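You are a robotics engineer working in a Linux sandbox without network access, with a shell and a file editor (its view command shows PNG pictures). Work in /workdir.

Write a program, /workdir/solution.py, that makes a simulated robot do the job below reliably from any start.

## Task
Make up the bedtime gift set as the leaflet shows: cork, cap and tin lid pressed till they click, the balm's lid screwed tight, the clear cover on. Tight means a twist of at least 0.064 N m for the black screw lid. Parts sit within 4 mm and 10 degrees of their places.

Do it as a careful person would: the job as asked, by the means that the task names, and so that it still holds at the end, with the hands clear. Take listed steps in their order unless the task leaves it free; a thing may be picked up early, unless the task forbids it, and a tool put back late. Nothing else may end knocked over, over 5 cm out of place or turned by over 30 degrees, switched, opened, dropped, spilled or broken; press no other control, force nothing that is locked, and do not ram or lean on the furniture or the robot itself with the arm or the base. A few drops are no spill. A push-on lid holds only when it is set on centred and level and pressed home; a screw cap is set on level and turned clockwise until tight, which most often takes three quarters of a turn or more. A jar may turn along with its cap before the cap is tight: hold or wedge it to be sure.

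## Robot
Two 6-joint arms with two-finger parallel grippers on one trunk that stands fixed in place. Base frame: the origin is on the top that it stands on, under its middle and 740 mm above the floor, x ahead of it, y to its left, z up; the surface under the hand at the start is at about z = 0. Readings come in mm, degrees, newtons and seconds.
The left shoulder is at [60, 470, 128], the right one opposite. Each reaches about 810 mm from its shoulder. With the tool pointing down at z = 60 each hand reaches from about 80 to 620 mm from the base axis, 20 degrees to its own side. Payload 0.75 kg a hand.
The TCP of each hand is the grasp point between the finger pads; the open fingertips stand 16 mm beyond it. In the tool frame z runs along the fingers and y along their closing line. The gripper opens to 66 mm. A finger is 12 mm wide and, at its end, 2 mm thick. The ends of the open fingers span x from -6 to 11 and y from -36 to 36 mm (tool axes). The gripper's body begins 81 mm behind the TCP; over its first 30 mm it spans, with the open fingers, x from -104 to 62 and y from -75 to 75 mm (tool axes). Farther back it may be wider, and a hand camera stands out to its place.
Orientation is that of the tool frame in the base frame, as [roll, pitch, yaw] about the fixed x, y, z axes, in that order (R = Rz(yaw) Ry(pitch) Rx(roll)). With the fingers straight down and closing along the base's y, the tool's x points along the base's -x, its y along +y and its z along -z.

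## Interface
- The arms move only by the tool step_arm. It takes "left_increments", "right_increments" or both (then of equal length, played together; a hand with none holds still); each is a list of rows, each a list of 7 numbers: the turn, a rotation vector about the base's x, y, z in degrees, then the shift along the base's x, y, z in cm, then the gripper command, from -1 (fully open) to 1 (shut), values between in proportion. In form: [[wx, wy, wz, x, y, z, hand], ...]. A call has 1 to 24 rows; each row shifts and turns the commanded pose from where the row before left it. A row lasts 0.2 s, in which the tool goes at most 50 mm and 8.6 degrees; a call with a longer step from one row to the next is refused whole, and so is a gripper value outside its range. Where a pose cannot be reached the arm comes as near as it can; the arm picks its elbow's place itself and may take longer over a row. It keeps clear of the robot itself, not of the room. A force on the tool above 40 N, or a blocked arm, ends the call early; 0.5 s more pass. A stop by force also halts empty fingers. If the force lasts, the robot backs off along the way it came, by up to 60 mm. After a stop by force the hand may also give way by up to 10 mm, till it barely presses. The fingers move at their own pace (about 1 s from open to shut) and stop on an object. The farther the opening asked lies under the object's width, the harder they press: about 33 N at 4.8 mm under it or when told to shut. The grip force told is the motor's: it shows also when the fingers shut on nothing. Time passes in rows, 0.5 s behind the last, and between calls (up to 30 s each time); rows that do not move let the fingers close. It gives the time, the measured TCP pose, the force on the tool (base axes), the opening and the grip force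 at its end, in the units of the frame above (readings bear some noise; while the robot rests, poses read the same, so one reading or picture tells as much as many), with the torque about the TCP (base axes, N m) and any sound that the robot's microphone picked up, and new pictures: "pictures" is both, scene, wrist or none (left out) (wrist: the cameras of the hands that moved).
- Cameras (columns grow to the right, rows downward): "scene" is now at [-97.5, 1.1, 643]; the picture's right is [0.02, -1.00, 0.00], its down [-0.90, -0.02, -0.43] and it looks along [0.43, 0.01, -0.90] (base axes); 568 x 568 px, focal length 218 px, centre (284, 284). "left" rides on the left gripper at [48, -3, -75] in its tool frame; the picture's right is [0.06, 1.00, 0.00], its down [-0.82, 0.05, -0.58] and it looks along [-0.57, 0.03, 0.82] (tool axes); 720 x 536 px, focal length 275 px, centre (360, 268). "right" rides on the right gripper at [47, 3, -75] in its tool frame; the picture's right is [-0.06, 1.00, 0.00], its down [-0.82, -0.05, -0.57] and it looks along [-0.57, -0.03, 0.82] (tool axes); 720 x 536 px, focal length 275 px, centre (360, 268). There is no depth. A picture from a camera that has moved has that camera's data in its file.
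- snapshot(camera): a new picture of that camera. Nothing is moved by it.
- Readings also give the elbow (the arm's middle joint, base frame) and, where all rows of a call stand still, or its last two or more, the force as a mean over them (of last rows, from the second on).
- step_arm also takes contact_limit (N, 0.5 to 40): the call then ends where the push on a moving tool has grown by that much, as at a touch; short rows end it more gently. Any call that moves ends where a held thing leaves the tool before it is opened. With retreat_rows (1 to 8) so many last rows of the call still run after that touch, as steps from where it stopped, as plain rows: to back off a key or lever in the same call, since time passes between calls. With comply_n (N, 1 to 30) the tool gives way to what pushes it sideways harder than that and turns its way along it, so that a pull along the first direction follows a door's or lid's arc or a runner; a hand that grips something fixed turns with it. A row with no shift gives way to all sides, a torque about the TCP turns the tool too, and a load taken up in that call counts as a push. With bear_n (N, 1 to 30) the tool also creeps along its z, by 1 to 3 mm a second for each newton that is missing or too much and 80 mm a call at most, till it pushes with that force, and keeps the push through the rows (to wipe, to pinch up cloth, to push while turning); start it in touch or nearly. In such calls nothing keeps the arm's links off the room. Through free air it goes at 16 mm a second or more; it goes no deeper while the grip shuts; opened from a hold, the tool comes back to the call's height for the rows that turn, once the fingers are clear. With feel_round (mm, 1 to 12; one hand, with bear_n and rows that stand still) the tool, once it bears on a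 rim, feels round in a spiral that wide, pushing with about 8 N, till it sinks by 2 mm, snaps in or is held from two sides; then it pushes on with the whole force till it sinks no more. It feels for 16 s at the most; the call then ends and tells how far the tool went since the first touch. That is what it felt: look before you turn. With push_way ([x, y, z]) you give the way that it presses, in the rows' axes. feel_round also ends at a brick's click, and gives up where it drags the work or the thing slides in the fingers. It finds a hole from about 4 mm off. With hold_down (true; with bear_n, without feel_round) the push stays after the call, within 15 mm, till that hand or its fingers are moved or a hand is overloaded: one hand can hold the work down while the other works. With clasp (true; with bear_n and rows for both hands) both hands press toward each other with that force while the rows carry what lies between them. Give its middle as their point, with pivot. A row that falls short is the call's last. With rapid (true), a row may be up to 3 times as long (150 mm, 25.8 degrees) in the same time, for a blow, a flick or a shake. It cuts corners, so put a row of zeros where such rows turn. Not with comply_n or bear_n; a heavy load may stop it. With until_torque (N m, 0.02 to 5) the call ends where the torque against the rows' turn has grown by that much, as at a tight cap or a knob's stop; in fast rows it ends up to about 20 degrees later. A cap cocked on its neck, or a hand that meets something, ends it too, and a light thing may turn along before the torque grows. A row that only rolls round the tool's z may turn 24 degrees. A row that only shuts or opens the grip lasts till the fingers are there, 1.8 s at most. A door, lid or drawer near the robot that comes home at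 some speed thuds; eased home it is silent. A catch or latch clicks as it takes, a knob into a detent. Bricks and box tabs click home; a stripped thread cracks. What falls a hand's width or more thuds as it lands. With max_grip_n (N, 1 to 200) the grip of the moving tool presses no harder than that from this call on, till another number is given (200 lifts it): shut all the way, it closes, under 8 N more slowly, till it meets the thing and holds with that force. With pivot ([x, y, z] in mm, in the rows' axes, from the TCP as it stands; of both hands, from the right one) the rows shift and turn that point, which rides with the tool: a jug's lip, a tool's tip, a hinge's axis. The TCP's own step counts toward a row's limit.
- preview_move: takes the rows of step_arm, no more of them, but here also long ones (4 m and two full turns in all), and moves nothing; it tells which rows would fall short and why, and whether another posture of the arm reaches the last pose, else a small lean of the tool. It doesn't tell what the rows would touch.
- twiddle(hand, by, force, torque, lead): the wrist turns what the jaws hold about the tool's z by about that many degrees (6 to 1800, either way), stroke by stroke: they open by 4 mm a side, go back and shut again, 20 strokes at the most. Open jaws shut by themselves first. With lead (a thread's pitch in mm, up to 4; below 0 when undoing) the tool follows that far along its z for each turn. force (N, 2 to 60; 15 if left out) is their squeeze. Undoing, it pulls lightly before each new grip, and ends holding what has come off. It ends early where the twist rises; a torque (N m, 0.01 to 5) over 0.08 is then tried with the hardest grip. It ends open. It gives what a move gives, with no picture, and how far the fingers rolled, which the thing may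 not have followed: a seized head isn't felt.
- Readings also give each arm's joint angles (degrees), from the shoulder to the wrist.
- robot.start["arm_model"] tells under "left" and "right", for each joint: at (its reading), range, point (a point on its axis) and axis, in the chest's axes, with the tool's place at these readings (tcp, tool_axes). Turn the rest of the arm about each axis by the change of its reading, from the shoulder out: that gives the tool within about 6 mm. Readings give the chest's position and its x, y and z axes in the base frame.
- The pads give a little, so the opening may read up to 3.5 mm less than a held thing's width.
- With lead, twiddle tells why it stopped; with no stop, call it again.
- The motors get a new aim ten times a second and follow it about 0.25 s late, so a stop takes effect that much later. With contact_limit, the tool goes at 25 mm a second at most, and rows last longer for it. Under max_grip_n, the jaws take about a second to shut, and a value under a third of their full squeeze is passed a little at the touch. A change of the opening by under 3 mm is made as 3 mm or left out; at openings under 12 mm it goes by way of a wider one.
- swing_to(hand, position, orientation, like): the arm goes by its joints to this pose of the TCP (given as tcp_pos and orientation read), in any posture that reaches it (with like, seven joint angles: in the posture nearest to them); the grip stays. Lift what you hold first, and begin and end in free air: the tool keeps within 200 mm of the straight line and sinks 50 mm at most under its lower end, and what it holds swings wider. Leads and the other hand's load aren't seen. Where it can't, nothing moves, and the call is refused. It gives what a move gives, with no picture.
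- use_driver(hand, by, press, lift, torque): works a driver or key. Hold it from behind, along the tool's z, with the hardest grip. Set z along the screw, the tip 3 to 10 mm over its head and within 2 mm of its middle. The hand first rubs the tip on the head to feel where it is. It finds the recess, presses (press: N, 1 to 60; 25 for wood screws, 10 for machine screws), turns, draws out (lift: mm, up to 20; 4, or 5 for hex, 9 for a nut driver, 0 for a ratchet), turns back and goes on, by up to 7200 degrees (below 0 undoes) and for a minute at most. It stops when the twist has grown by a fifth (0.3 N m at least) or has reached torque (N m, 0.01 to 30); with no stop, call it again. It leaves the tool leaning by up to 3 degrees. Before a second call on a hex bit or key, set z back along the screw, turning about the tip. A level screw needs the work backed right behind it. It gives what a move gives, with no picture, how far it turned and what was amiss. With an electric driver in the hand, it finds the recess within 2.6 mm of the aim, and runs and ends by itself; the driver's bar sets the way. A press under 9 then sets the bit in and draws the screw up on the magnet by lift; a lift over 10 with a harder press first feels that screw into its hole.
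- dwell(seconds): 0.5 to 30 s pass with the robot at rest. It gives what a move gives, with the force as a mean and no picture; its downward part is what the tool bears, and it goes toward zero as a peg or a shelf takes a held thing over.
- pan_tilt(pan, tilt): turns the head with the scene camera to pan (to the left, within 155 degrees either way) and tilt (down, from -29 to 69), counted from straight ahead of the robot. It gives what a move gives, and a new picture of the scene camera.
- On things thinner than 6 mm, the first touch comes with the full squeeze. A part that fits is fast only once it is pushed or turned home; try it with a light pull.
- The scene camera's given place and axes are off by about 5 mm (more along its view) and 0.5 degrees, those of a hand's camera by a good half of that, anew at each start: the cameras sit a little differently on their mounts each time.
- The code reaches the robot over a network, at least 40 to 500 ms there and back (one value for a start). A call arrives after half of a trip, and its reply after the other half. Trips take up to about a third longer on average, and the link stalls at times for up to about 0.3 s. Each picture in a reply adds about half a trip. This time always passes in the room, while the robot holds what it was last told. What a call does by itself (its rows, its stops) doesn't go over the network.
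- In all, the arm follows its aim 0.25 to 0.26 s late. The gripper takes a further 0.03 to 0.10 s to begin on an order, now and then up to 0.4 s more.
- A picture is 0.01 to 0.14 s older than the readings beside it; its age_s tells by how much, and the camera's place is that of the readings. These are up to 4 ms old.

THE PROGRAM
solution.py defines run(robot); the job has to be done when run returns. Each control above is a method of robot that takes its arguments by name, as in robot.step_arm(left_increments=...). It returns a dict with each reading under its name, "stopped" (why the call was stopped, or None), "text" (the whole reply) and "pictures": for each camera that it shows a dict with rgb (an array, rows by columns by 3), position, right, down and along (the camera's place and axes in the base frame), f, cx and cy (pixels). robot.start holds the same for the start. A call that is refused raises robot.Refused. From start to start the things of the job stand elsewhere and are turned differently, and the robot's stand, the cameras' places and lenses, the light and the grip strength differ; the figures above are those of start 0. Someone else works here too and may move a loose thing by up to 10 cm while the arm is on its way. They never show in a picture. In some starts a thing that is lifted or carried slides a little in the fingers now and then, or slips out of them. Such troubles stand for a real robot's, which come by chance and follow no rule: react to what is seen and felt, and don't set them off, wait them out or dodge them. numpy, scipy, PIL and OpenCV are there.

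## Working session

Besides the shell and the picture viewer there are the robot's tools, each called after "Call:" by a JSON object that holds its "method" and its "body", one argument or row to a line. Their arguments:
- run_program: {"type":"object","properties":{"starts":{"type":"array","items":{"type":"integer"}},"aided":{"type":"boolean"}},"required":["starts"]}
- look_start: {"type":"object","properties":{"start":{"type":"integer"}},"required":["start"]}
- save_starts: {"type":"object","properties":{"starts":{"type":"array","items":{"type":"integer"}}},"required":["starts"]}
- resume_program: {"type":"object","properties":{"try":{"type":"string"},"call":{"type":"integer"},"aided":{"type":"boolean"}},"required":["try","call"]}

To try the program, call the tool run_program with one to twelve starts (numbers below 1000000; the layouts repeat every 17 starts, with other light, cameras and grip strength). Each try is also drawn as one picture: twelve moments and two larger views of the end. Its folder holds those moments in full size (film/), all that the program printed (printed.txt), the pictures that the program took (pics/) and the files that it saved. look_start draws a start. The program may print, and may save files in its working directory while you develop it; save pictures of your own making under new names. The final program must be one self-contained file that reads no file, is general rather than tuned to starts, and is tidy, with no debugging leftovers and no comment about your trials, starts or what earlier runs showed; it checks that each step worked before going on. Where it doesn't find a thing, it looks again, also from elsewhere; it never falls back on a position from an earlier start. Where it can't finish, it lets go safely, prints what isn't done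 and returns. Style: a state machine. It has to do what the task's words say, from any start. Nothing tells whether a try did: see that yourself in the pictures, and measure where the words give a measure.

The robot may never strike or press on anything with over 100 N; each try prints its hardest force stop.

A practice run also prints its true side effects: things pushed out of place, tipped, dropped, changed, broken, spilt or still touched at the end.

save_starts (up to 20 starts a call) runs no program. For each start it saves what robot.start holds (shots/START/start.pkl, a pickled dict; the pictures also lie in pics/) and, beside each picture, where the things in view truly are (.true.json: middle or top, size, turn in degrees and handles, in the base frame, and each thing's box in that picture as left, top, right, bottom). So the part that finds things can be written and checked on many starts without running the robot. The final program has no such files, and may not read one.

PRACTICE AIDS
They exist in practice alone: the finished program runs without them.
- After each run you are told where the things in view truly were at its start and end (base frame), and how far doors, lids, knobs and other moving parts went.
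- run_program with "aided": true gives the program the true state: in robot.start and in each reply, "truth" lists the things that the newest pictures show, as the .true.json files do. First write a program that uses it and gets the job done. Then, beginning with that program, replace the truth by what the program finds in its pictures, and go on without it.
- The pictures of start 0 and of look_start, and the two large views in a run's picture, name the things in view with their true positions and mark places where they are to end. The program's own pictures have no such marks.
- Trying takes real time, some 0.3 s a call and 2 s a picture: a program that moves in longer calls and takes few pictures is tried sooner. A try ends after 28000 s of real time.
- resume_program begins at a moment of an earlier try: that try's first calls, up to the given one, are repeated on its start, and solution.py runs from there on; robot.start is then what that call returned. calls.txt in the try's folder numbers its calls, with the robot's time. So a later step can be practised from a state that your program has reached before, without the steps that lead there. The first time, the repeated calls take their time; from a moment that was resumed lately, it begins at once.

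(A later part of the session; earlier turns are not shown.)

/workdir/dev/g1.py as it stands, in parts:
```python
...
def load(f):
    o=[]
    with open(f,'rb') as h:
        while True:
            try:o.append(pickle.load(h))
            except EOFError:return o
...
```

```bash
cd /workdir && sed -n 125,259p runs/034_start137/calls.txt | awk '{printf "%s:%s:%s ",$1,$2,substr($4,1,4)}'; echo; ls -l --time-style=+%M%S runs/034_start137/pics/*.png | awk '{print $NF}' | xargs -n1 basename | tr '\n' ' '; cat runs/034_start137/pics/100_*.json; cat runs/034_start137/printed.txt; cat src/d_parts.py
```

```text
125:330.0:snap 126:332.7:step 127:335.6:step 128:339.0:step 129:340.6:step 130:340.7:snap 131:343.5:step 132:346.1:step 133:348.6:step 134:351.0:step 135:353.3:step 136:354.6:step 137:356.0:step 138:357.4:step 139:359.7:step 140:361.5:step 141:361.6:snap 142:364.6:step 143:366.8:step 144:369.6:step 145:372.5:step 146:374.4:step 147:374.5:snap 148:377.5:step 149:379.8:step 150:382.9:step 151:386.6:step 152:388.4:step 153:388.5:snap 154:390.4:step 155:392.6:step 156:395.3:step 157:397.5:step 158:400.5:step 159:404.0:step 160:405.5:step 161:405.6:snap 162:408.6:step 163:411.1:step 164:413.7:step 165:417.3:step 166:419.0:step 167:419.1:snap 168:422.0:step 169:424.4:step 170:427.5:step 171:430.0:step 172:432.4:step 173:434.1:step 174:434.2:snap 175:437.5:step 176:439.8:step 177:442.5:step 178:445.9:step 179:447.6:step 180:447.8:snap 181:450.8:step 182:453.2:step 183:455.8:step 184:459.0:step 185:460.8:step 186:460.9:snap 187:463.2:step 188:465.4:step 189:467.3:step 190:470.3:step 191:472.3:step 192:473.5:step 193:475.4:step 194:479.0:step 195:482.1:step 196:484.5:step 197:487.3:step 198:489.6:step 199:492.0:step 200:494.7:step 201:498.0:step 202:501.0:step 203:504.9:step 204:510.2:step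 205:515.3:step 206:517.8:step 207:520.2:step 208:522.7:step 209:524.8:step 210:527.3:step 211:530.5:step 212:533.4:step 213:537.3:step 214:540.5:step 215:543.5:step 216:545.3:step 217:548.4:step 218:552.2:step 219:555.7:step 220:560.2:step 221:566.2:step 222:570.0:step 223:574.6:step 224:580.2:step 225:585.4:step 226:588.3:step 227:591.8:step 228:595.8:step 229:598.6:step 230:600.0:step 231:601.1:step 232:602.9:step 233:606.3:step 234:608.8:step 235:611.3:step 236:614.1:step 237:616.3:step 238:618.8:step 239:621.9:step 240:624.9:step 241:628.8:step 242:632.1:step 243:635.1:step 244:636.9:step 245:639.7:step 246:643.4:step 247:646.8:step 248:651.4:step 249:656.9:step 250:661.0:step 251:665.6:step 252:670.2:step 253:674.5:step 254:677.5:step 255:680.5:step 256:684.1:step 257:686.6:step 258:688.1:step 259:689.9:step 
000_left.png 000_right.png 000_scene.png 006_scene.png 007_right.png 008_right.png 010_right.png 014_left.png 015_left.png 017_left.png 018_left.png 020_left.png 021_left.png 024_left.png 025_left.png 028_left.png 031_left.png 034_left.png 037_right.png 039_right.png 040_right.png 043_right.png 044_right.png 047_right.png 048_right.png 051_right.png 053_right.png 055_right.png 056_right.png 058_right.png 060_right.png 061_right.png 064_right.png 065_right.png 069_right.png 071_right.png 072_right.png 074_right.png 075_right.png 077_right.png 078_right.png 081_right.png 082_right.png 084_right.png 087_right.png 088_right.png 089_right.png 091_right.png 093_right.png 094_right.png 096_right.png 098_right.png 100_right.png 102_right.png 111_right.png 112_right.png 113_right.png 115_right.png 117_right.png 118_right.png 120_right.png 121_right.png 124_right.png 126_right.png 135_right.png 137_right.png 138_right.png 139_right.png 142_right.png 144_right.png 146_right.png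 148_right.png 155_right.png 157_right.png 161_right.png 163_right.png 165_right.png 173_right.png 175_right.png 176_right.png 180_right.png 182_right.png 183_right.png 186_right.png 188_right.png 191_right.png 192_right.png 195_right.png 197_right.png 198_right.png 202_right.png 204_right.png 205_right.png 209_right.png 211_right.png 213_right.png 216_right.png 218_right.png 219_right.png 222_right.png 226_right.png 227_right.png 228_right.png 232_left.png 233_left.png 234_left.png 235_left.png 237_left.png 238_left.png 239_left.png 240_left.png 241_left.png 242_left.png 243_left.png 244_left.png 246_left.png 247_left.png 248_left.png 249_left.png 250_left.png 251_left.png 252_left.png 253_left.png 255_right.png 257_right.png 259_left.png 260_left.png 261_left.png 262_left.png 263_left.png 265_left.png 267_right.png 268_right.png 269_right.png 270_right.png 274_left.png 276_left.png 277_left.png 278_left.png 279_left.png 280_left.png 281_left.png 282_left.png 283_left.png 284_left.png 286_right.png 287_right.png 290_left.png 291_left.png 292_left.png 293_left.png 294_left.png 295_left.png 298_right.png 299_right.png 300_right.png 301_right.png {"position": [268.8, -63.1, 142.5], "right": [-0.6142, 0.7889, 0.0153], "down": [0.6637, 0.5061, 0.5507], "along": [0.4268, 0.3484, -0.8346], "f": 274.6, "cx": 360.0, "cy": 268.0, "age_s": 0.026}insert: the cork does not go into its place
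inspect: the cork does not sit in its place
approach: the cork is not to be seen
approach: the cork is not to be seen
Not done: cork, balm jar, tea caddy, screw lid, green roll-on, purple roll-on, cover


# ---------------------------------------------------------------- the parts of the set

def slab(colour, a, b, low, high, x=0.0, y=0.0):
    return Solid(np.vstack([oblong(a, b, z, x, y) for z in (low, high)]), colour)


def posts(a, b, low, high):
    return np.stack([oblong(a, b, low), oblong(a, b, high)], axis=1)


def roll_on(colour):
    return Shape([lathe(colour, (10, 0), (11, 1), (11, 46), (10.4, 69.4), (9.8, 70))],
                 [loop(circle(10.2, 70))])


def board(a, b):
    return Shape([slab(None, a, b, 0, BOARD_TOP)], [loop(oblong(a - 16, b - 16, BOARD_TOP))],
                 period=180, bulk=[slab(None, a, b, 0, BOARD_TOP - 5)])


def clear_cover():
    """The glass shows by its edges alone; the ribbon and the bow are solid."""
    t = np.arange(16) * np.pi / 8
    out = (1 + np.cos(t)) / 2
    solids = [block("gold", 20, 18, 100.5, 121.3, 4.2), slab("gold", 16.2, 211, 101.4, 101.9)]
    for s in (1, -1):
        solids.append(slab("gold", 16.2, 0.5, 0, 101.9, y=s * 105.4))
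        solids.append(Solid(np.vstack([
            np.c_[k * (6.8 + 5.6 * out), s * (6 + 38.2 * out), 112.3 + 7.5 * np.sin(t)]
            for k in (1, -1)]), "gold"))
    return Shape(solids, [loop(oblong(140, 209.6, 101.5)), posts(140, 209.6, 0, 101.5)],
                 period=180, bulk=solids + [slab(None, 144, 214, 0, 101.5)])


FLOOR, BOX_TOP, FOAM_TOP, BOARD_TOP = 6.0, 34.0, 20.0, 12.0

# Where the leaflet has each thing, on the foam: x to the back, y to the left.
HOLES = {"salts jar": (31, 66), "mist bottle": (34, 2), "candle tin": (30, -63),
         "purple roll-on": (-37, 76), "green roll-on": (-37, 33),
         "balm jar": (-35, -19), "tea caddy": (-35, -73)}

SHAPES = {
    "box": Shape(
        [slab(None, 148, 218, 0, FLOOR)]
        + [slab(None, 3.1, 206.4, 0, BOX_TOP, x=s * 66.65) for s in (1, -1)]
        + [slab(None, 136.4, 3.1, 0, BOX_TOP, y=s * 101.65) for s in (1, -1)],
        [loop(oblong(148, 218, z)) for z in (0, FLOOR)]
        + [loop(oblong(a, a + 70, z)) for a in (136.4, 130.2) for z in (FLOOR, BOX_TOP)]
        + [posts(136.4, 206.4, FLOOR, BOX_TOP)], period=180),
    "foam": Shape(
        [slab(None, 128, 198, 0, FOAM_TOP)],
        [loop(oblong(128, 198, z)) for z in (0, FOAM_TOP)]
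        + [loop(circle(r, FOAM_TOP, *HOLES[name])) for name, r in (
            ("salts jar", 21.6), ("mist bottle", 16.6), ("candle tin", 25.6),
            ("purple roll-on", 11.7), ("green roll-on", 11.7))]
        + [loop(oblong(37.5, 37.5, FOAM_TOP, *HOLES["balm jar"])),
           loop(oblong(41.5, 29.5, FOAM_TOP, *HOLES["tea caddy"]))], period=360),
    "cover": clear_cover(),
    "goods board": board(280, 250),
    "packaging board": board(335, 250),
    "leaflet": Shape(
        [Solid(np.vstack([oblong(1, 420, z, x) for x, z in ((-76, 0), (-73, 0), (77, 264))]), "paper")],
        period=360, bulk=[slab(None, 17, 420, 0, 29.5 * k + 25, x=17 * k - 68) for k in range(9)]),
    "salts jar": Shape([lathe("pale", (18.6, 0), (21, 2.4), (21, 51.3), (18.1, 57)),
                        lathe("pale", (18.1, 57), (18.1, 64))], [loop(circle(14.25, 64))]),
    "mist bottle": Shape([lathe("blue", (13.5, 0), (16, 2.5), (16, 66), (11.5, 72.4)),
                          lathe("gold", (9.1, 72.4), (9.1, 82.3)),
                          lathe(None, (6, 82.3), (6, 90))], [loop(circle(6.1, 90))]),
    "candle tin": Shape([lathe("copper", (23.3, 0), (25, 1.7), (25, 41.3)),
                         lathe("copper", (23.1, 41.3), (23.1, 48))], [loop(circle(22.2, 48))]),
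    "purple roll-on": roll_on("purple"),
    "green roll-on": roll_on("green"),
    "balm jar": Shape([block("yellow", 36, 36, 0, 37.2, 3.4),
                       lathe("yellow", (13.7, 37.2), (13.7, 44.5))],
                      [loop(circle(11.4, 44.5))], period=90),
    "tea caddy": Shape([block("teal", 40, 28, 0, 56, 1.5), block("metal", 39.8, 28.8, 52, 59.8, 2)],
                       [loop(oblong(37.4, 25, 60, r=1)), loop(oblong(40, 28, 50, r=1.5))]
                       + [loop(oblong(20.5, 23.3, x)[:, ::-1] + (0, 0, 32.65)) for x in (20, -20)], period=180),
    "cork": Shape([lathe("cork", (13.5, 0), (13.7, 7.3)), lathe("cork", (18.1, 7.3), (18.2, 19))],
                  [loop(circle(18.2, 19))]),
    "spray cap": Shape([lathe("white", (12.5, 0), (12.5, 24), (11.5, 25))]),
    "tin lid": Shape([lathe("copper", (25.8, 0), (25.8, 6.5), (25.2, 12.7))], [loop(circle(25.15, 12.7))]),
    "screw lid": Shape([lathe("black", (16.9, 0), (16.9, 12), (16.5, 13))], [loop(circle(16.5, 13))]),
}

WOOD = np.float32([198, 164, 123])  # the table's red, green and blue in an even light

# The ranges of hue (degrees), saturation and brightness in that light.
COLOURS = {
    "purple": ((235, 320), (0.2, 1), (0, 1)), "blue": ((200, 250), (0.15, 1), (0, 1)),
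    "teal": ((150, 205), (0.2, 1), (0, 1)), "green": ((80, 155), (0.2, 1), (0, 1)),
    "yellow": ((33, 60), (0.45, 1), (0, 1)), "brown": ((22, 40), (0.47, 1), (0, 0.9)),
    "copper": ((8, 28), (0.42, 1), (0, 1)), "pink": ((-20, 22), (0.12, 0.55), (0.3, 1)),
    "white": ((0, 360), (0, 0.28), (0.45, 1)), "grey": ((0, 360), (0, 0.3), (0, 0.48)),
    "wood": ((20, 60), (0.12, 1), (0.35, 1)),
}

# The colours that a thing shows, that of its sides first, and their least share of it.
# Large and tall things come first.
TINTS = {
    "box": (("purple",), 0.3), "packaging board": (("grey",), 0.2), "goods board": (("grey",), 0.3),
    "leaflet": (("white", "pink"), 0.3), "foam": (("pink",), 0.3), "cover": (("yellow", "brown"), 0.6),
    "mist bottle": (("blue",), 0.15), "green roll-on": (("green",), 0.3),
    "purple roll-on": (("purple",), 0.3), "salts jar": (("white", "pink"), 0.5),
    "tea caddy": (("teal", "white"), 0.5), "candle tin": (("copper", "white", "green"), 0.5),
    "balm jar": (("yellow",), 0.15), "spray cap": (("white",), 0.35), "cork": (("brown",), 0.55),
    "tin lid": (("copper",), 0.6), "screw lid": (("grey",), 0.6),
}


@lru_cache(maxsize=None)
def fingers(opening):
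    """The fingers, in the tool frame, with the edges of them that the hand's camera sees."""
    blade = [(7, 0, 17.06), (-2, 0, 17.06), (7, 2.3, 17.06), (-2, 2.3, 17.06),
             (8.3, 0.4, 13), (8.3, 3.95, 13), (-3.8, 0.4, 13), (-3.8, 3.95, 13),
             (16, 4.1, -25), (16, 20.3, -25), (-17.5, 20.3, -25),
             (-24.7, 6.1, -45), (-24.7, 29, -45), (19, 6.1, -45), (19, 29, -45)]
    root = [(x, y, z) for x in (-31, 22) for y in (5, 60) for z in (-40, -81)]
    lines = [[(5.6, -0.07, 17.06), (-0.6, -0.07, 17.06)],
             [(8.3, 3.95, 13), (16, 20.31, -25)], [(-3.79, 0.39, 13), (-24.67, 6.11, -45)]]
    sides = [lambda p, s=s: (np.array(p) + (0, opening / 2, 0)) * (1, s, 1) for s in (1, -1)]
    return Shape([Solid(side(p)) for side in sides for p in (blade, root)],
                 [side(lines) for side in sides], period=360)


class Part(Body):
    def __init__(self, name, shape):
        super().__init__()
        self.name, self.shape = name, shape
        self.looks = shape  # differs from the shape while the fingers squash it
        self.stances = [shape]  # the shapes in which it is sought
        self.trust = 0.0  # how well pictures have borne out its place; 0 if it is missing

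    def may_have_fallen(self):
        shape = SHAPES[self.name]
        if shape.radius < 30 and shape.height > 20:
            self.stances = [shape, *shape.fallen()]
```

```bash
cd /workdir && cat dev/mont.py; cd runs/034_start137/pics && python3 /workdir/dev/mont.py /workdir/tmp/m137a.png 4 200,100,520,380 1.1 1 135_right.png 137_right.png 138_right.png 139_right.png 142_right.png 144_right.png 146_right.png 148_right.png 155_right.png 157_right.png 161_right.png 163_right.png 165_right.png 173_right.png 175_right.png 176_right.png; for f in 1[3-9]*_right.json 2[0-2]*_right.json; do python3 -c "
import json,sys
j=json.load(open('$f')); print('$f'[:3],j['position'],j['along'],end=' | ')"; done
```

```text
import sys,numpy as np
from PIL import Image,ImageDraw
# usage: mont.py out cols crop(l,t,r,b|-) scale gamma files...
out,cols,crop,sc,gam=sys.argv[1:6]; cols=int(cols); sc=float(sc); gam=float(gam)
ims=[]
for f in sys.argv[6:]:
    im=Image.open(f).convert('RGB')
    if crop!='-': im=im.crop(tuple(map(int,crop.split(','))))
    im=im.resize((int(im.width*sc),int(im.height*sc)),Image.LANCZOS)
    if gam!=1: im=Image.fromarray((255*(np.array(im)/255.)**gam).astype(np.uint8))
    ImageDraw.Draw(im).text((3,3),f.split('/')[-1],fill=(0,255,255))
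    ims.append(im)
w=max(i.width for i in ims);h=max(i.height for i in ims)
W=Image.new('RGB',(w*cols,h*((len(ims)+cols-1)//cols)))
for i,im in enumerate(ims): W.paste(im,((i%cols)*w,(i//cols)*h))
W.save(out)
135 [291.2, -26.5, 206.9] [0.4436, 0.6013, -0.6647] | 137 [225.9, -361.8, 125.0] [0.097, -0.9328, -0.347] | 138 [222.8, -362.0, 90.3] [0.1054, -0.9333, -0.3434] | 139 [224.9, -362.6, 70.8] [0.0993, -0.9358, -0.3383] | 142 [225.1, -362.7, 94.7] [0.0916, -0.9372, -0.3367] | 144 [293.9, 18.4, 161.6] [0.5412, 0.7575, -0.365] | 146 [300.9, 16.6, 136.2] [0.5602, 0.7443, -0.3636] | 148 [298.2, 19.2, 136.5] [0.5628, 0.7466, -0.3546] | 155 [300.6, 18.6, 126.5] [0.5586, 0.7407, -0.3733] | 157 [294.4, 2.3, 128.9] [0.5483, 0.7912, -0.2708] | 161 [295.0, 3.1, 122.3] [0.5485, 0.79, -0.274] | 163 [296.7, -1.1, 123.2] [0.5186, 0.8118, -0.2684] | 165 [298.2, -1.5, 125.5] [0.5161, 0.8142, -0.2659] | 173 [299.5, 1.2, 121.2] [0.5144, 0.8163, -0.2628] | 175 [295.6, 0.4, 124.4] [0.5112, 0.8164, -0.2685] | 176 [298.0, -0.3, 125.2] [0.5134, 0.817, -0.2627] | 180 [300.9, 1.4, 121.5] [0.5112, 0.8177, -0.2647] | 182 [299.4, -1.1, 127.4] [0.5171, 0.815, -0.2616] | 183 [297.4, 0.2, 127.7] [0.5159, 0.8162, -0.2601] | 186 [298.0, 1.5, 121.0] [0.5074, 0.8211, -0.2612] | 188 [297.6, 1.4, 153.3] [0.5093, 0.8182, -0.2667] | 191 [296.8, -1.0, 125.3] [0.5102, 0.8181, -0.2656] | 192 [298.3, -0.4, 126.0] [0.5113, 0.8197, -0.2581] | 195 [299.8, 1.8, 122.5] [0.5156, 0.8179, -0.2553] | 197 [297.4, -1.9, 129.7] [0.5187, 0.8141, -0.2612] | 198 [297.7, -0.8, 130.3] [0.5183, 0.8171, -0.2527] | 202 [298.1, 0.7, 122.9] [0.5162, 0.8165, -0.2583] | 204 [296.8, -1.6, 127.2] [0.5173, 0.8152, -0.2606] | 205 [298.2, -0.1, 128.1] [0.5208, 0.817, -0.2475] | 209 [297.9, 0.9, 122.7] [0.5119, 0.8203, -0.2551] | 211 [296.0,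 -0.8, 127.5] [0.5178, 0.8157, -0.2578] | 213 [297.4, -0.4, 128.1] [0.5174, 0.8187, -0.2489] | 216 [298.8, 0.4, 122.6] [0.5151, 0.8189, -0.2533] | 218 [296.4, -0.9, 127.1] [0.5174, 0.8172, -0.2541] | 219 [297.9, -1.1, 127.6] [0.5168, 0.8186, -0.2504] | 222 [300.0, 0.0, 122.5] [0.516, 0.8186, -0.2523] | 226 [300.5, 15.8, 159.8] [0.5601, 0.7522, -0.3471] | 227 [277.1, -28.8, 210.1] [0.2686, 0.5059, -0.8197] | 228 [302.2, -41.1, 213.0] [0.2965, 0.4869, -0.8216] | 
```

View /workdir/tmp/m137a.png

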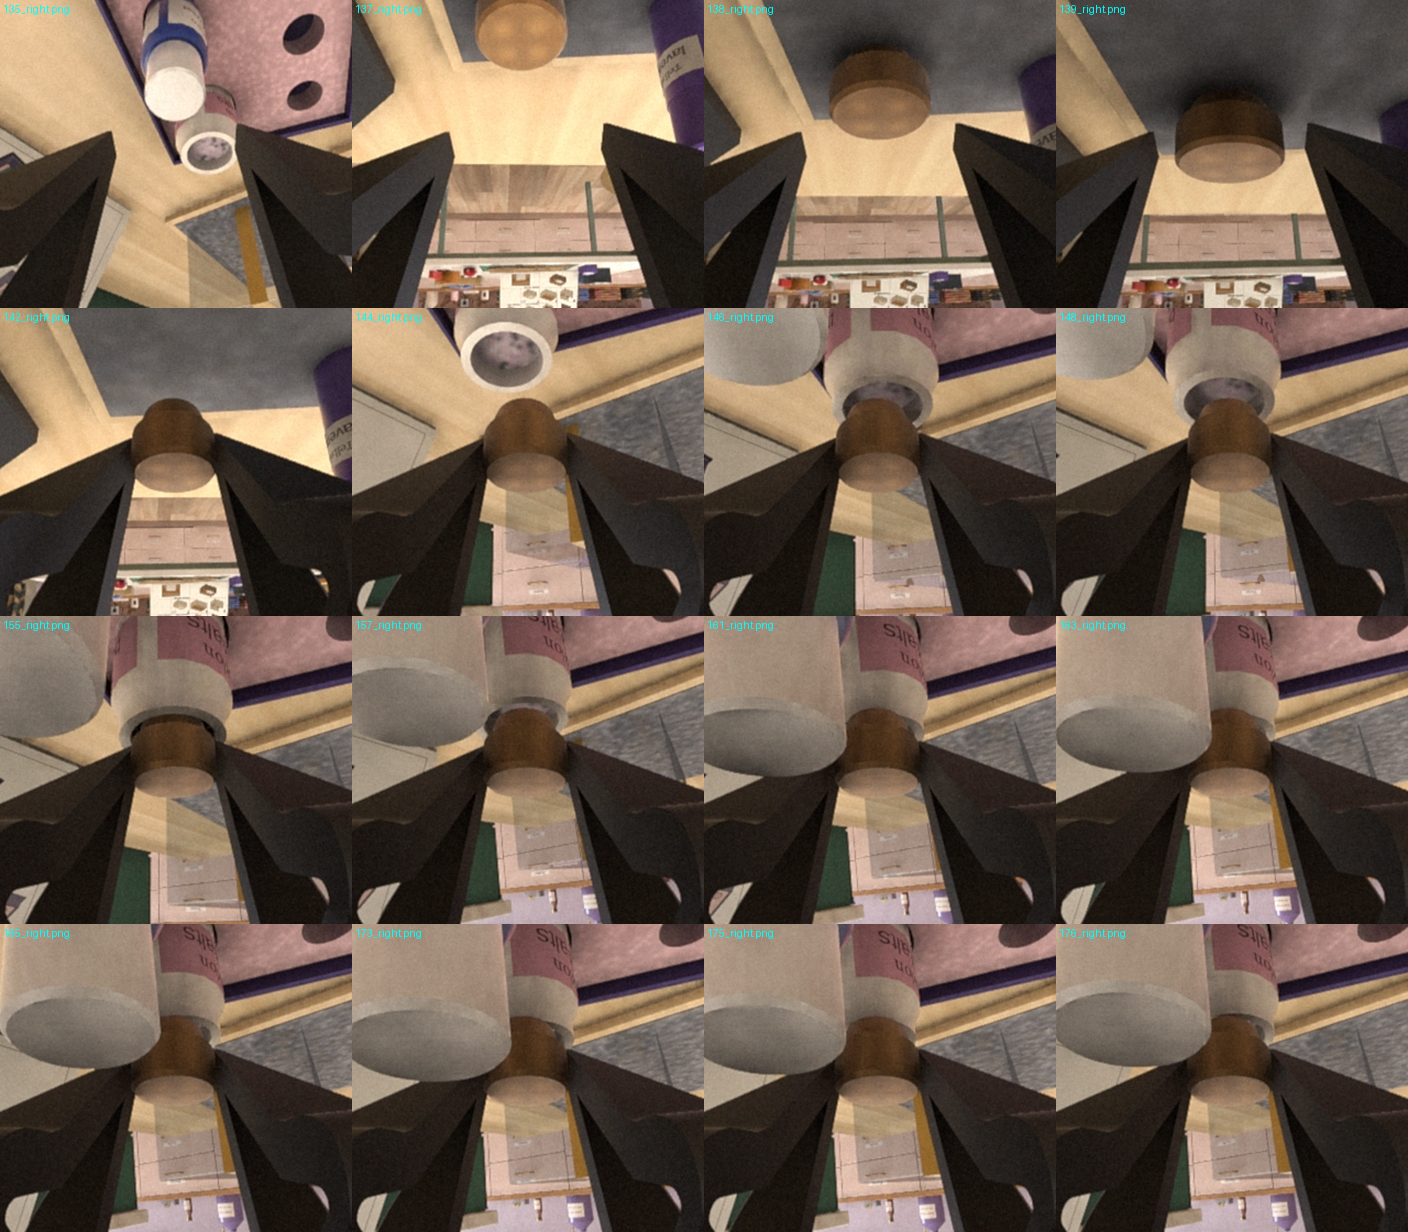

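```bash
cd /workdir/runs/034_start137/pics && python3 /workdir/dev/mont.py /workdir/tmp/m137b.png 3 250,100,480,330 2 0.8 148_right.png 155_right.png 157_right.png 222_right.png 226_right.png 227_right.png 228_right.png 232_left.png 233_left.png; cat /workdir/dev/off.py; cat /workdir/dev/trace.py; cat /workdir/dev/main.py; cat /workdir/src/b_shapes.py | sed -n 45,139p
```

```text
"""offline harness"""
import sys,glob,pickle,time,json
for f in sorted(glob.glob('/workdir/src/*.py')): exec(compile(open(f).read(),f,'exec'),globals())
np.set_printoptions(precision=2,suppress=True,linewidth=200,sign=' ')
TRUE={'box':'purple gift box base','foam':'pink foam insert','salts jar':'bath salts jar','mist bottle':'pillow mist bottle','candle tin':'travel candle tin','purple roll-on':'purple roll-on oil','green roll-on':'green roll-on oil','balm jar':'square balm jar','tea caddy':'teal tea caddy','cork':'cork stopper','spray cap':'white spray cap','tin lid':'copper tin lid','screw lid':'black screw lid','cover':'clear gift cover'}
def tpose(truth,n):
    t=[t for t in truth if t['name']==TRUE[n]]
    if not t: return None
    t=t[0]; return upright(*t['centre'][:2],t['foot_top_z'][0],wrap(t['yaw']+90,180))
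def overlay(view,items,crop=None,k=2,gam=.7):
    im=cv2.resize((255*(view.rgb/255.)**gam).astype(np.uint8),None,fx=k,fy=k,interpolation=cv2.INTER_CUBIC)
    for pts,col in items:
        for u in (pts+.5)*k-.5:
            if np.abs(u).max()<5000: cv2.circle(im,tuple(np.int32(u*16)),16,col,-1,cv2.LINE_AA,4)
    if crop: im=im[crop[1]*k:crop[3]*k,crop[0]*k:crop[2]*k]
    return np.ascontiguousarray(im[...,::-1])


# ---------------------------------------------------------------- DEV
import pickle, time
np.set_printoptions(precision=2, suppress=True, linewidth=200, sign=' ')
DEV = dict(calls=0, t=0, shots={}, n=0)
TRUE = {'box':'purple gift box base','foam':'pink foam insert','salts jar':'bath salts jar','mist bottle':'pillow mist bottle','candle tin':'travel candle tin','purple roll-on':'purple roll-on oil','green roll-on':'green roll-on oil','balm jar':'square balm jar','tea caddy':'teal tea caddy','cork':'cork stopper','spray cap':'white spray cap','tin lid':'copper tin lid','screw lid':'black screw lid','cover':'clear gift cover','goods board':'gift goods board','packaging board':'gift packaging board','leaflet':'gift set leaflet'}


def note(*a):
    f = lambda x: f'{x:.2f}' if isinstance(x, (float, np.floating)) else str(x)
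    with open('log.txt', 'a') as o:
        o.write(f"{DEV['calls']:3d} {DEV['t']:5.0f} " + ' '.join(map(f, a)) + '\n')


def tilt_of(T):
    return np.degrees(np.arccos(np.clip(T[2, 2], -1, 1)))


def deg6(d):
    return np.r_[d[:3], np.degrees(d[3:])]


def trace_state(job, state):
    if state in ('approach', 'carry', 'press', 'screw') and not job.troubles:
        checkpoint(job, state)
    note('STATE', state, job.part and job.part.name)
    if state == 'choose' and not job.part:
        for n, p in job.world.parts.items():
            T = job.robot.pose(n)
            note('  map', n, f'{p.trust:.2f}', None if p.value is None else deg6(gap(p.pose(), T))[[0, 1, 2, 5]] if T is not None else p.pose()[:3, 3])


def trace_fit(world, view, part, m, extra, good, least):
    if m.seen < .12 or (least > .5 and not good):
        return
    pose = world.belief.guess(part, view.camera)[0]
    note(f"   fit {part.name} {'ok' if good else 'BAD'} s{m.support:.2f} v{m.seen:.2f} u{m.surprise:.0f}", 'wide' if np.any(extra) else '', deg6(motion(m.pose, pose)))
    trace_draw(world, view, part, m.pose, good)


def trace_search(world, view, part, m):
    note(f"   search {part.name} w{weight(m):.2f} s{m.support:.2f} v{m.seen:.2f}", '' if m.pose is None else (view.camera.pose() @ m.pose)[:3, 3]) if weight(m) > .3 else 0
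    if weight(m) > .35: trace_draw(world, view, part, m.pose, weight(m) >= .5)


def trace_draw(world, view, part, pose, good):
    if not hasattr(view, 'canvas'):
        view.canvas = cv2.resize((255 * (view.rgb / 255.) ** .75).astype(np.uint8)[..., ::-1], None, fx=2, fy=2, interpolation=cv2.INTER_CUBIC)
        DEV['n'] += 1
        view.file = f"v{DEV['calls']:03d}_{DEV['n'] % 10}.jpg"
    pts = view.lines(part.looks, pose, world.blockers(view, *world.laden(part)[0]))[0]
    for u in view.project(apply(pose, pts)) * 2 + .5:
        cv2.circle(view.canvas, tuple(np.int32(u * 16)), 16, (0, 255, 0) if good else (0, 0, 255), -1, cv2.LINE_AA, 4)
    cv2.imwrite(view.file, view.canvas, [cv2.IMWRITE_JPEG_QUALITY, 85])


class Spy:
    def __init__(s, robot):
        s.r = robot; s.start = robot.start; s.Refused = robot.Refused; s.truth = {}; s.see(robot.start)

    def see(s, r):
        for t in r.get('truth') or []:
            s.truth[t['name']] = t
        DEV['t'] = r.get('time_s', DEV['t'])

    def __getattr__(s, name):
        f = getattr(s.r, name)
        def g(*a, **k):
            r = f(*a, **k); DEV['calls'] += 1; s.see(r)
            with open('replies.pkl', 'ab') as o:
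                pickle.dump((DEV['calls'], name, k, {q: v for q, v in r.items() if q != 'pictures'}), o)
            odd = {q: v for q, v in r.items() if v and not q.startswith(('left_', 'right_', 'chest', 'head', 'left joints', 'right joints')) and q not in ('pictures', 'text', 'truth', 'time_s', 'taken', 'stops so far')}
            if odd:
                note('!!', name, odd)
            return r
        return g

    def told(s, name):
        t = s.truth.get(TRUE[name])
        return t and (t['centre'], t['yaw'], t['tilt'], t['foot_top_z'])

    def pose(s, name):
        t = s.truth.get(TRUE[name])
        return t and upright(*t['centre'][:2], t['foot_top_z'][0], wrap(t['yaw'] + 90, 180)) @ shift(-20.5 * (name == 'leaflet'), 0, 0)


def checkpoint(job, tag=''):
    arms = list(job.world.arms.values()); keep = [job.world.robot] + [a.reply for a in arms]
    job.world.robot = job.robot = None
    for a in arms:
        a.robot = None; a.reply = {k: v for k, v in a.reply.items() if k != 'pictures'}
    class P(pickle.Pickler):
        def reducer_override(self, o):
            return NotImplemented
        def persistent_id(self, o):
            if isinstance(o, type) and globals().get(o.__name__) is o: return 'class', o.__name__
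            for n, sh in SHAPES.items():
                if o is sh: return 'shape', n
    import copyreg, io
    b = io.BytesIO(); P(b, 4).dump((job, DEV['calls']))
    open(f"state{DEV['calls']:03d}.pkl", 'wb').write(b.getvalue())
    job.world.robot = job.robot = keep[0]
    for a, r in zip(arms, keep[1:]):
        a.robot = keep[0]; a.reply = r
    note('CHECKPOINT', tag)


def restore(data, robot):
    import io
    class U(pickle.Unpickler):
        def persistent_load(self, p):
            return globals()[p[1]] if p[0] == 'class' else SHAPES[p[1]] if p[0] == 'shape' else fingers(66)
    job, DEV['calls'] = U(io.BytesIO(data)).load()
    job.world.robot = job.robot = robot
    for a in job.world.arms.values():
        a.robot = robot
    return job


def run(robot):
    Job(Spy(robot)).run()
        self.solids = solids
        self.lying = lying  # for a thing on its side: the pose of its upright shape
        self.bulk = bulk or solids  # what the hands have to keep clear of
        self.marks = np.vstack(marks) if marks else np.zeros((0, 2, 3))
        self.period = period  # the least turn that leaves it the same; 0 for a round thing
        self.corners = np.vstack([s.corners for s in self.bulk])
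        self.height = self.corners[:, 2].max()
        self.radius = np.linalg.norm(self.corners[:, :2], axis=1).max()

    def core(self):
        """Points well inside the first solid; on a thing that lies, a patch between its foot and its label."""
        low, high = self.solids[0].corners.min(0), self.solids[0].corners.max(0)
        if self.lying is not None:
            return low + (high - low) * np.array(list(product((0.12, 0.24, 0.36), (0.3, 0.5, 0.7), (0.93,))))
        width = (high - low)[:2].min()
        return np.vstack([circle(r * width, low[2] + z * (high - low)[2], n=7)
                          for r, z in ((0.36, 0.2), (0.18, 0.55), (0.36, 0.9))])

    def mapped(self, T):
        return Shape([Solid(apply(T, s.corners), s.colour) for s in self.solids],
                     [apply(T, self.marks)], self.period)

    def fallen(self):
        """The shapes that it has when it lies on a side, with its top toward x."""
        for yaw in (0, 90) if self.period == 180 else (0,):
            pose = turn("y", 90) @ turn("z", yaw)
            pose = shift(-self.height / 2, 0, -apply(pose, self.corners)[:, 2].min()) @ pose
            shape = self.mapped(pose)
            yield Shape(shape.solids, [shape.marks], 360, lying=pose)

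    def squashed(self, axes, scale, shear=0.0):
        """The shape, narrowed and sheared along the y of these axes."""
        return self.mapped(axes @ frame([[1, 0, 0], [shear, scale, 0], [0, 0, 1]]) @ inv(axes))

    def hides(self, eye, points, grow):
        return np.any([s.crosses(eye, points, grow) for s in self.solids], axis=0)

    def edges(self, eye, step):
        """Points, step radians apart, on the lines seen from eye, and the lines' ways there."""
        points, ways = spread(self.marks, eye, step)
        found = [(points, ways, ~self.hides(eye, points, -0.2))]
        for solid in (s for s in self.solids if s.colour):
            points, ways = spread(solid.outline(eye), eye, step)
            seen = np.ones(len(points), bool)
            for other in self.solids:
                if other is not solid:
                    same = other.colour == solid.colour
                    seen &= ~other.crosses(eye, points, 0.2, 9.0 if same else 1.0)
            found.append((points, ways, seen))
        return np.vstack([p[s] for p, _, s in found]), np.vstack([w[s] for _, w, s in found])


def spread(segments, eye, step):
    spans = segments[:, 1] - segments[:, 0]
    rays = segments.mean(1) - eye
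    angles = np.linalg.norm(np.cross(spans, rays), axis=1) / (rays ** 2).sum(1) + 1e-12
    ends = np.cumsum(angles)
    at = np.arange(step / 2, angles.sum(), step)
    i = np.minimum(np.searchsorted(ends, at), len(ends) - 1)
    points = segments[i, 1] - spans[i] * ((ends[i] - at) / angles[i])[:, None]
    return points, spans[i] / np.linalg.norm(spans[i], axis=1)[:, None]


def circle(r, z, x=0.0, y=0.0, n=40):
    a = np.arange(n) * 2 * np.pi / n
    return np.c_[x + r * np.cos(a), y + r * np.sin(a), np.full(n, z)]


def oblong(a, b, z, x=0.0, y=0.0, r=0.0):
    """The corners of a rectangle of a by b, rounded by r."""
    return np.array([(x + sx * (a / 2 - r) + r * np.cos(t), y + sy * (b / 2 - r) + r * np.sin(t), z)
                     for k, (sx, sy) in enumerate([(1, 1), (-1, 1), (-1, -1), (1, -1)])
                     for t in (k + np.linspace(0, 1, 4 if r else 1)) * np.pi / 2])


def loop(points):
    return np.stack([points, np.roll(points, -1, axis=0)], axis=1)


def lathe(colour, *profile):
    return Solid(np.vstack([circle(r, z) for r, z in profile]), colour)


def bar(start, end, radius):
    """A rough rod between two points."""
    knob = radius * np.vstack([np.eye(3), -np.eye(3), oblong(1.2, 1.2, 0.6), oblong(1.2, 1.2, -0.6)])
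    return Solid(np.vstack([start + knob, end + knob]))


def block(colour, a, b, low, high, r=0.0):
    rings = [oblong(a - 2 * inset, b - 2 * inset, z, r=max(r - inset, 0))
             for inset, rise in ([(r, 0), (0.3 * r, 0.3 * r), (0, r)] if r else [(0, 0)])
             for z in (low + rise, high - rise)]
    return Solid(np.vstack(rings), colour)
```

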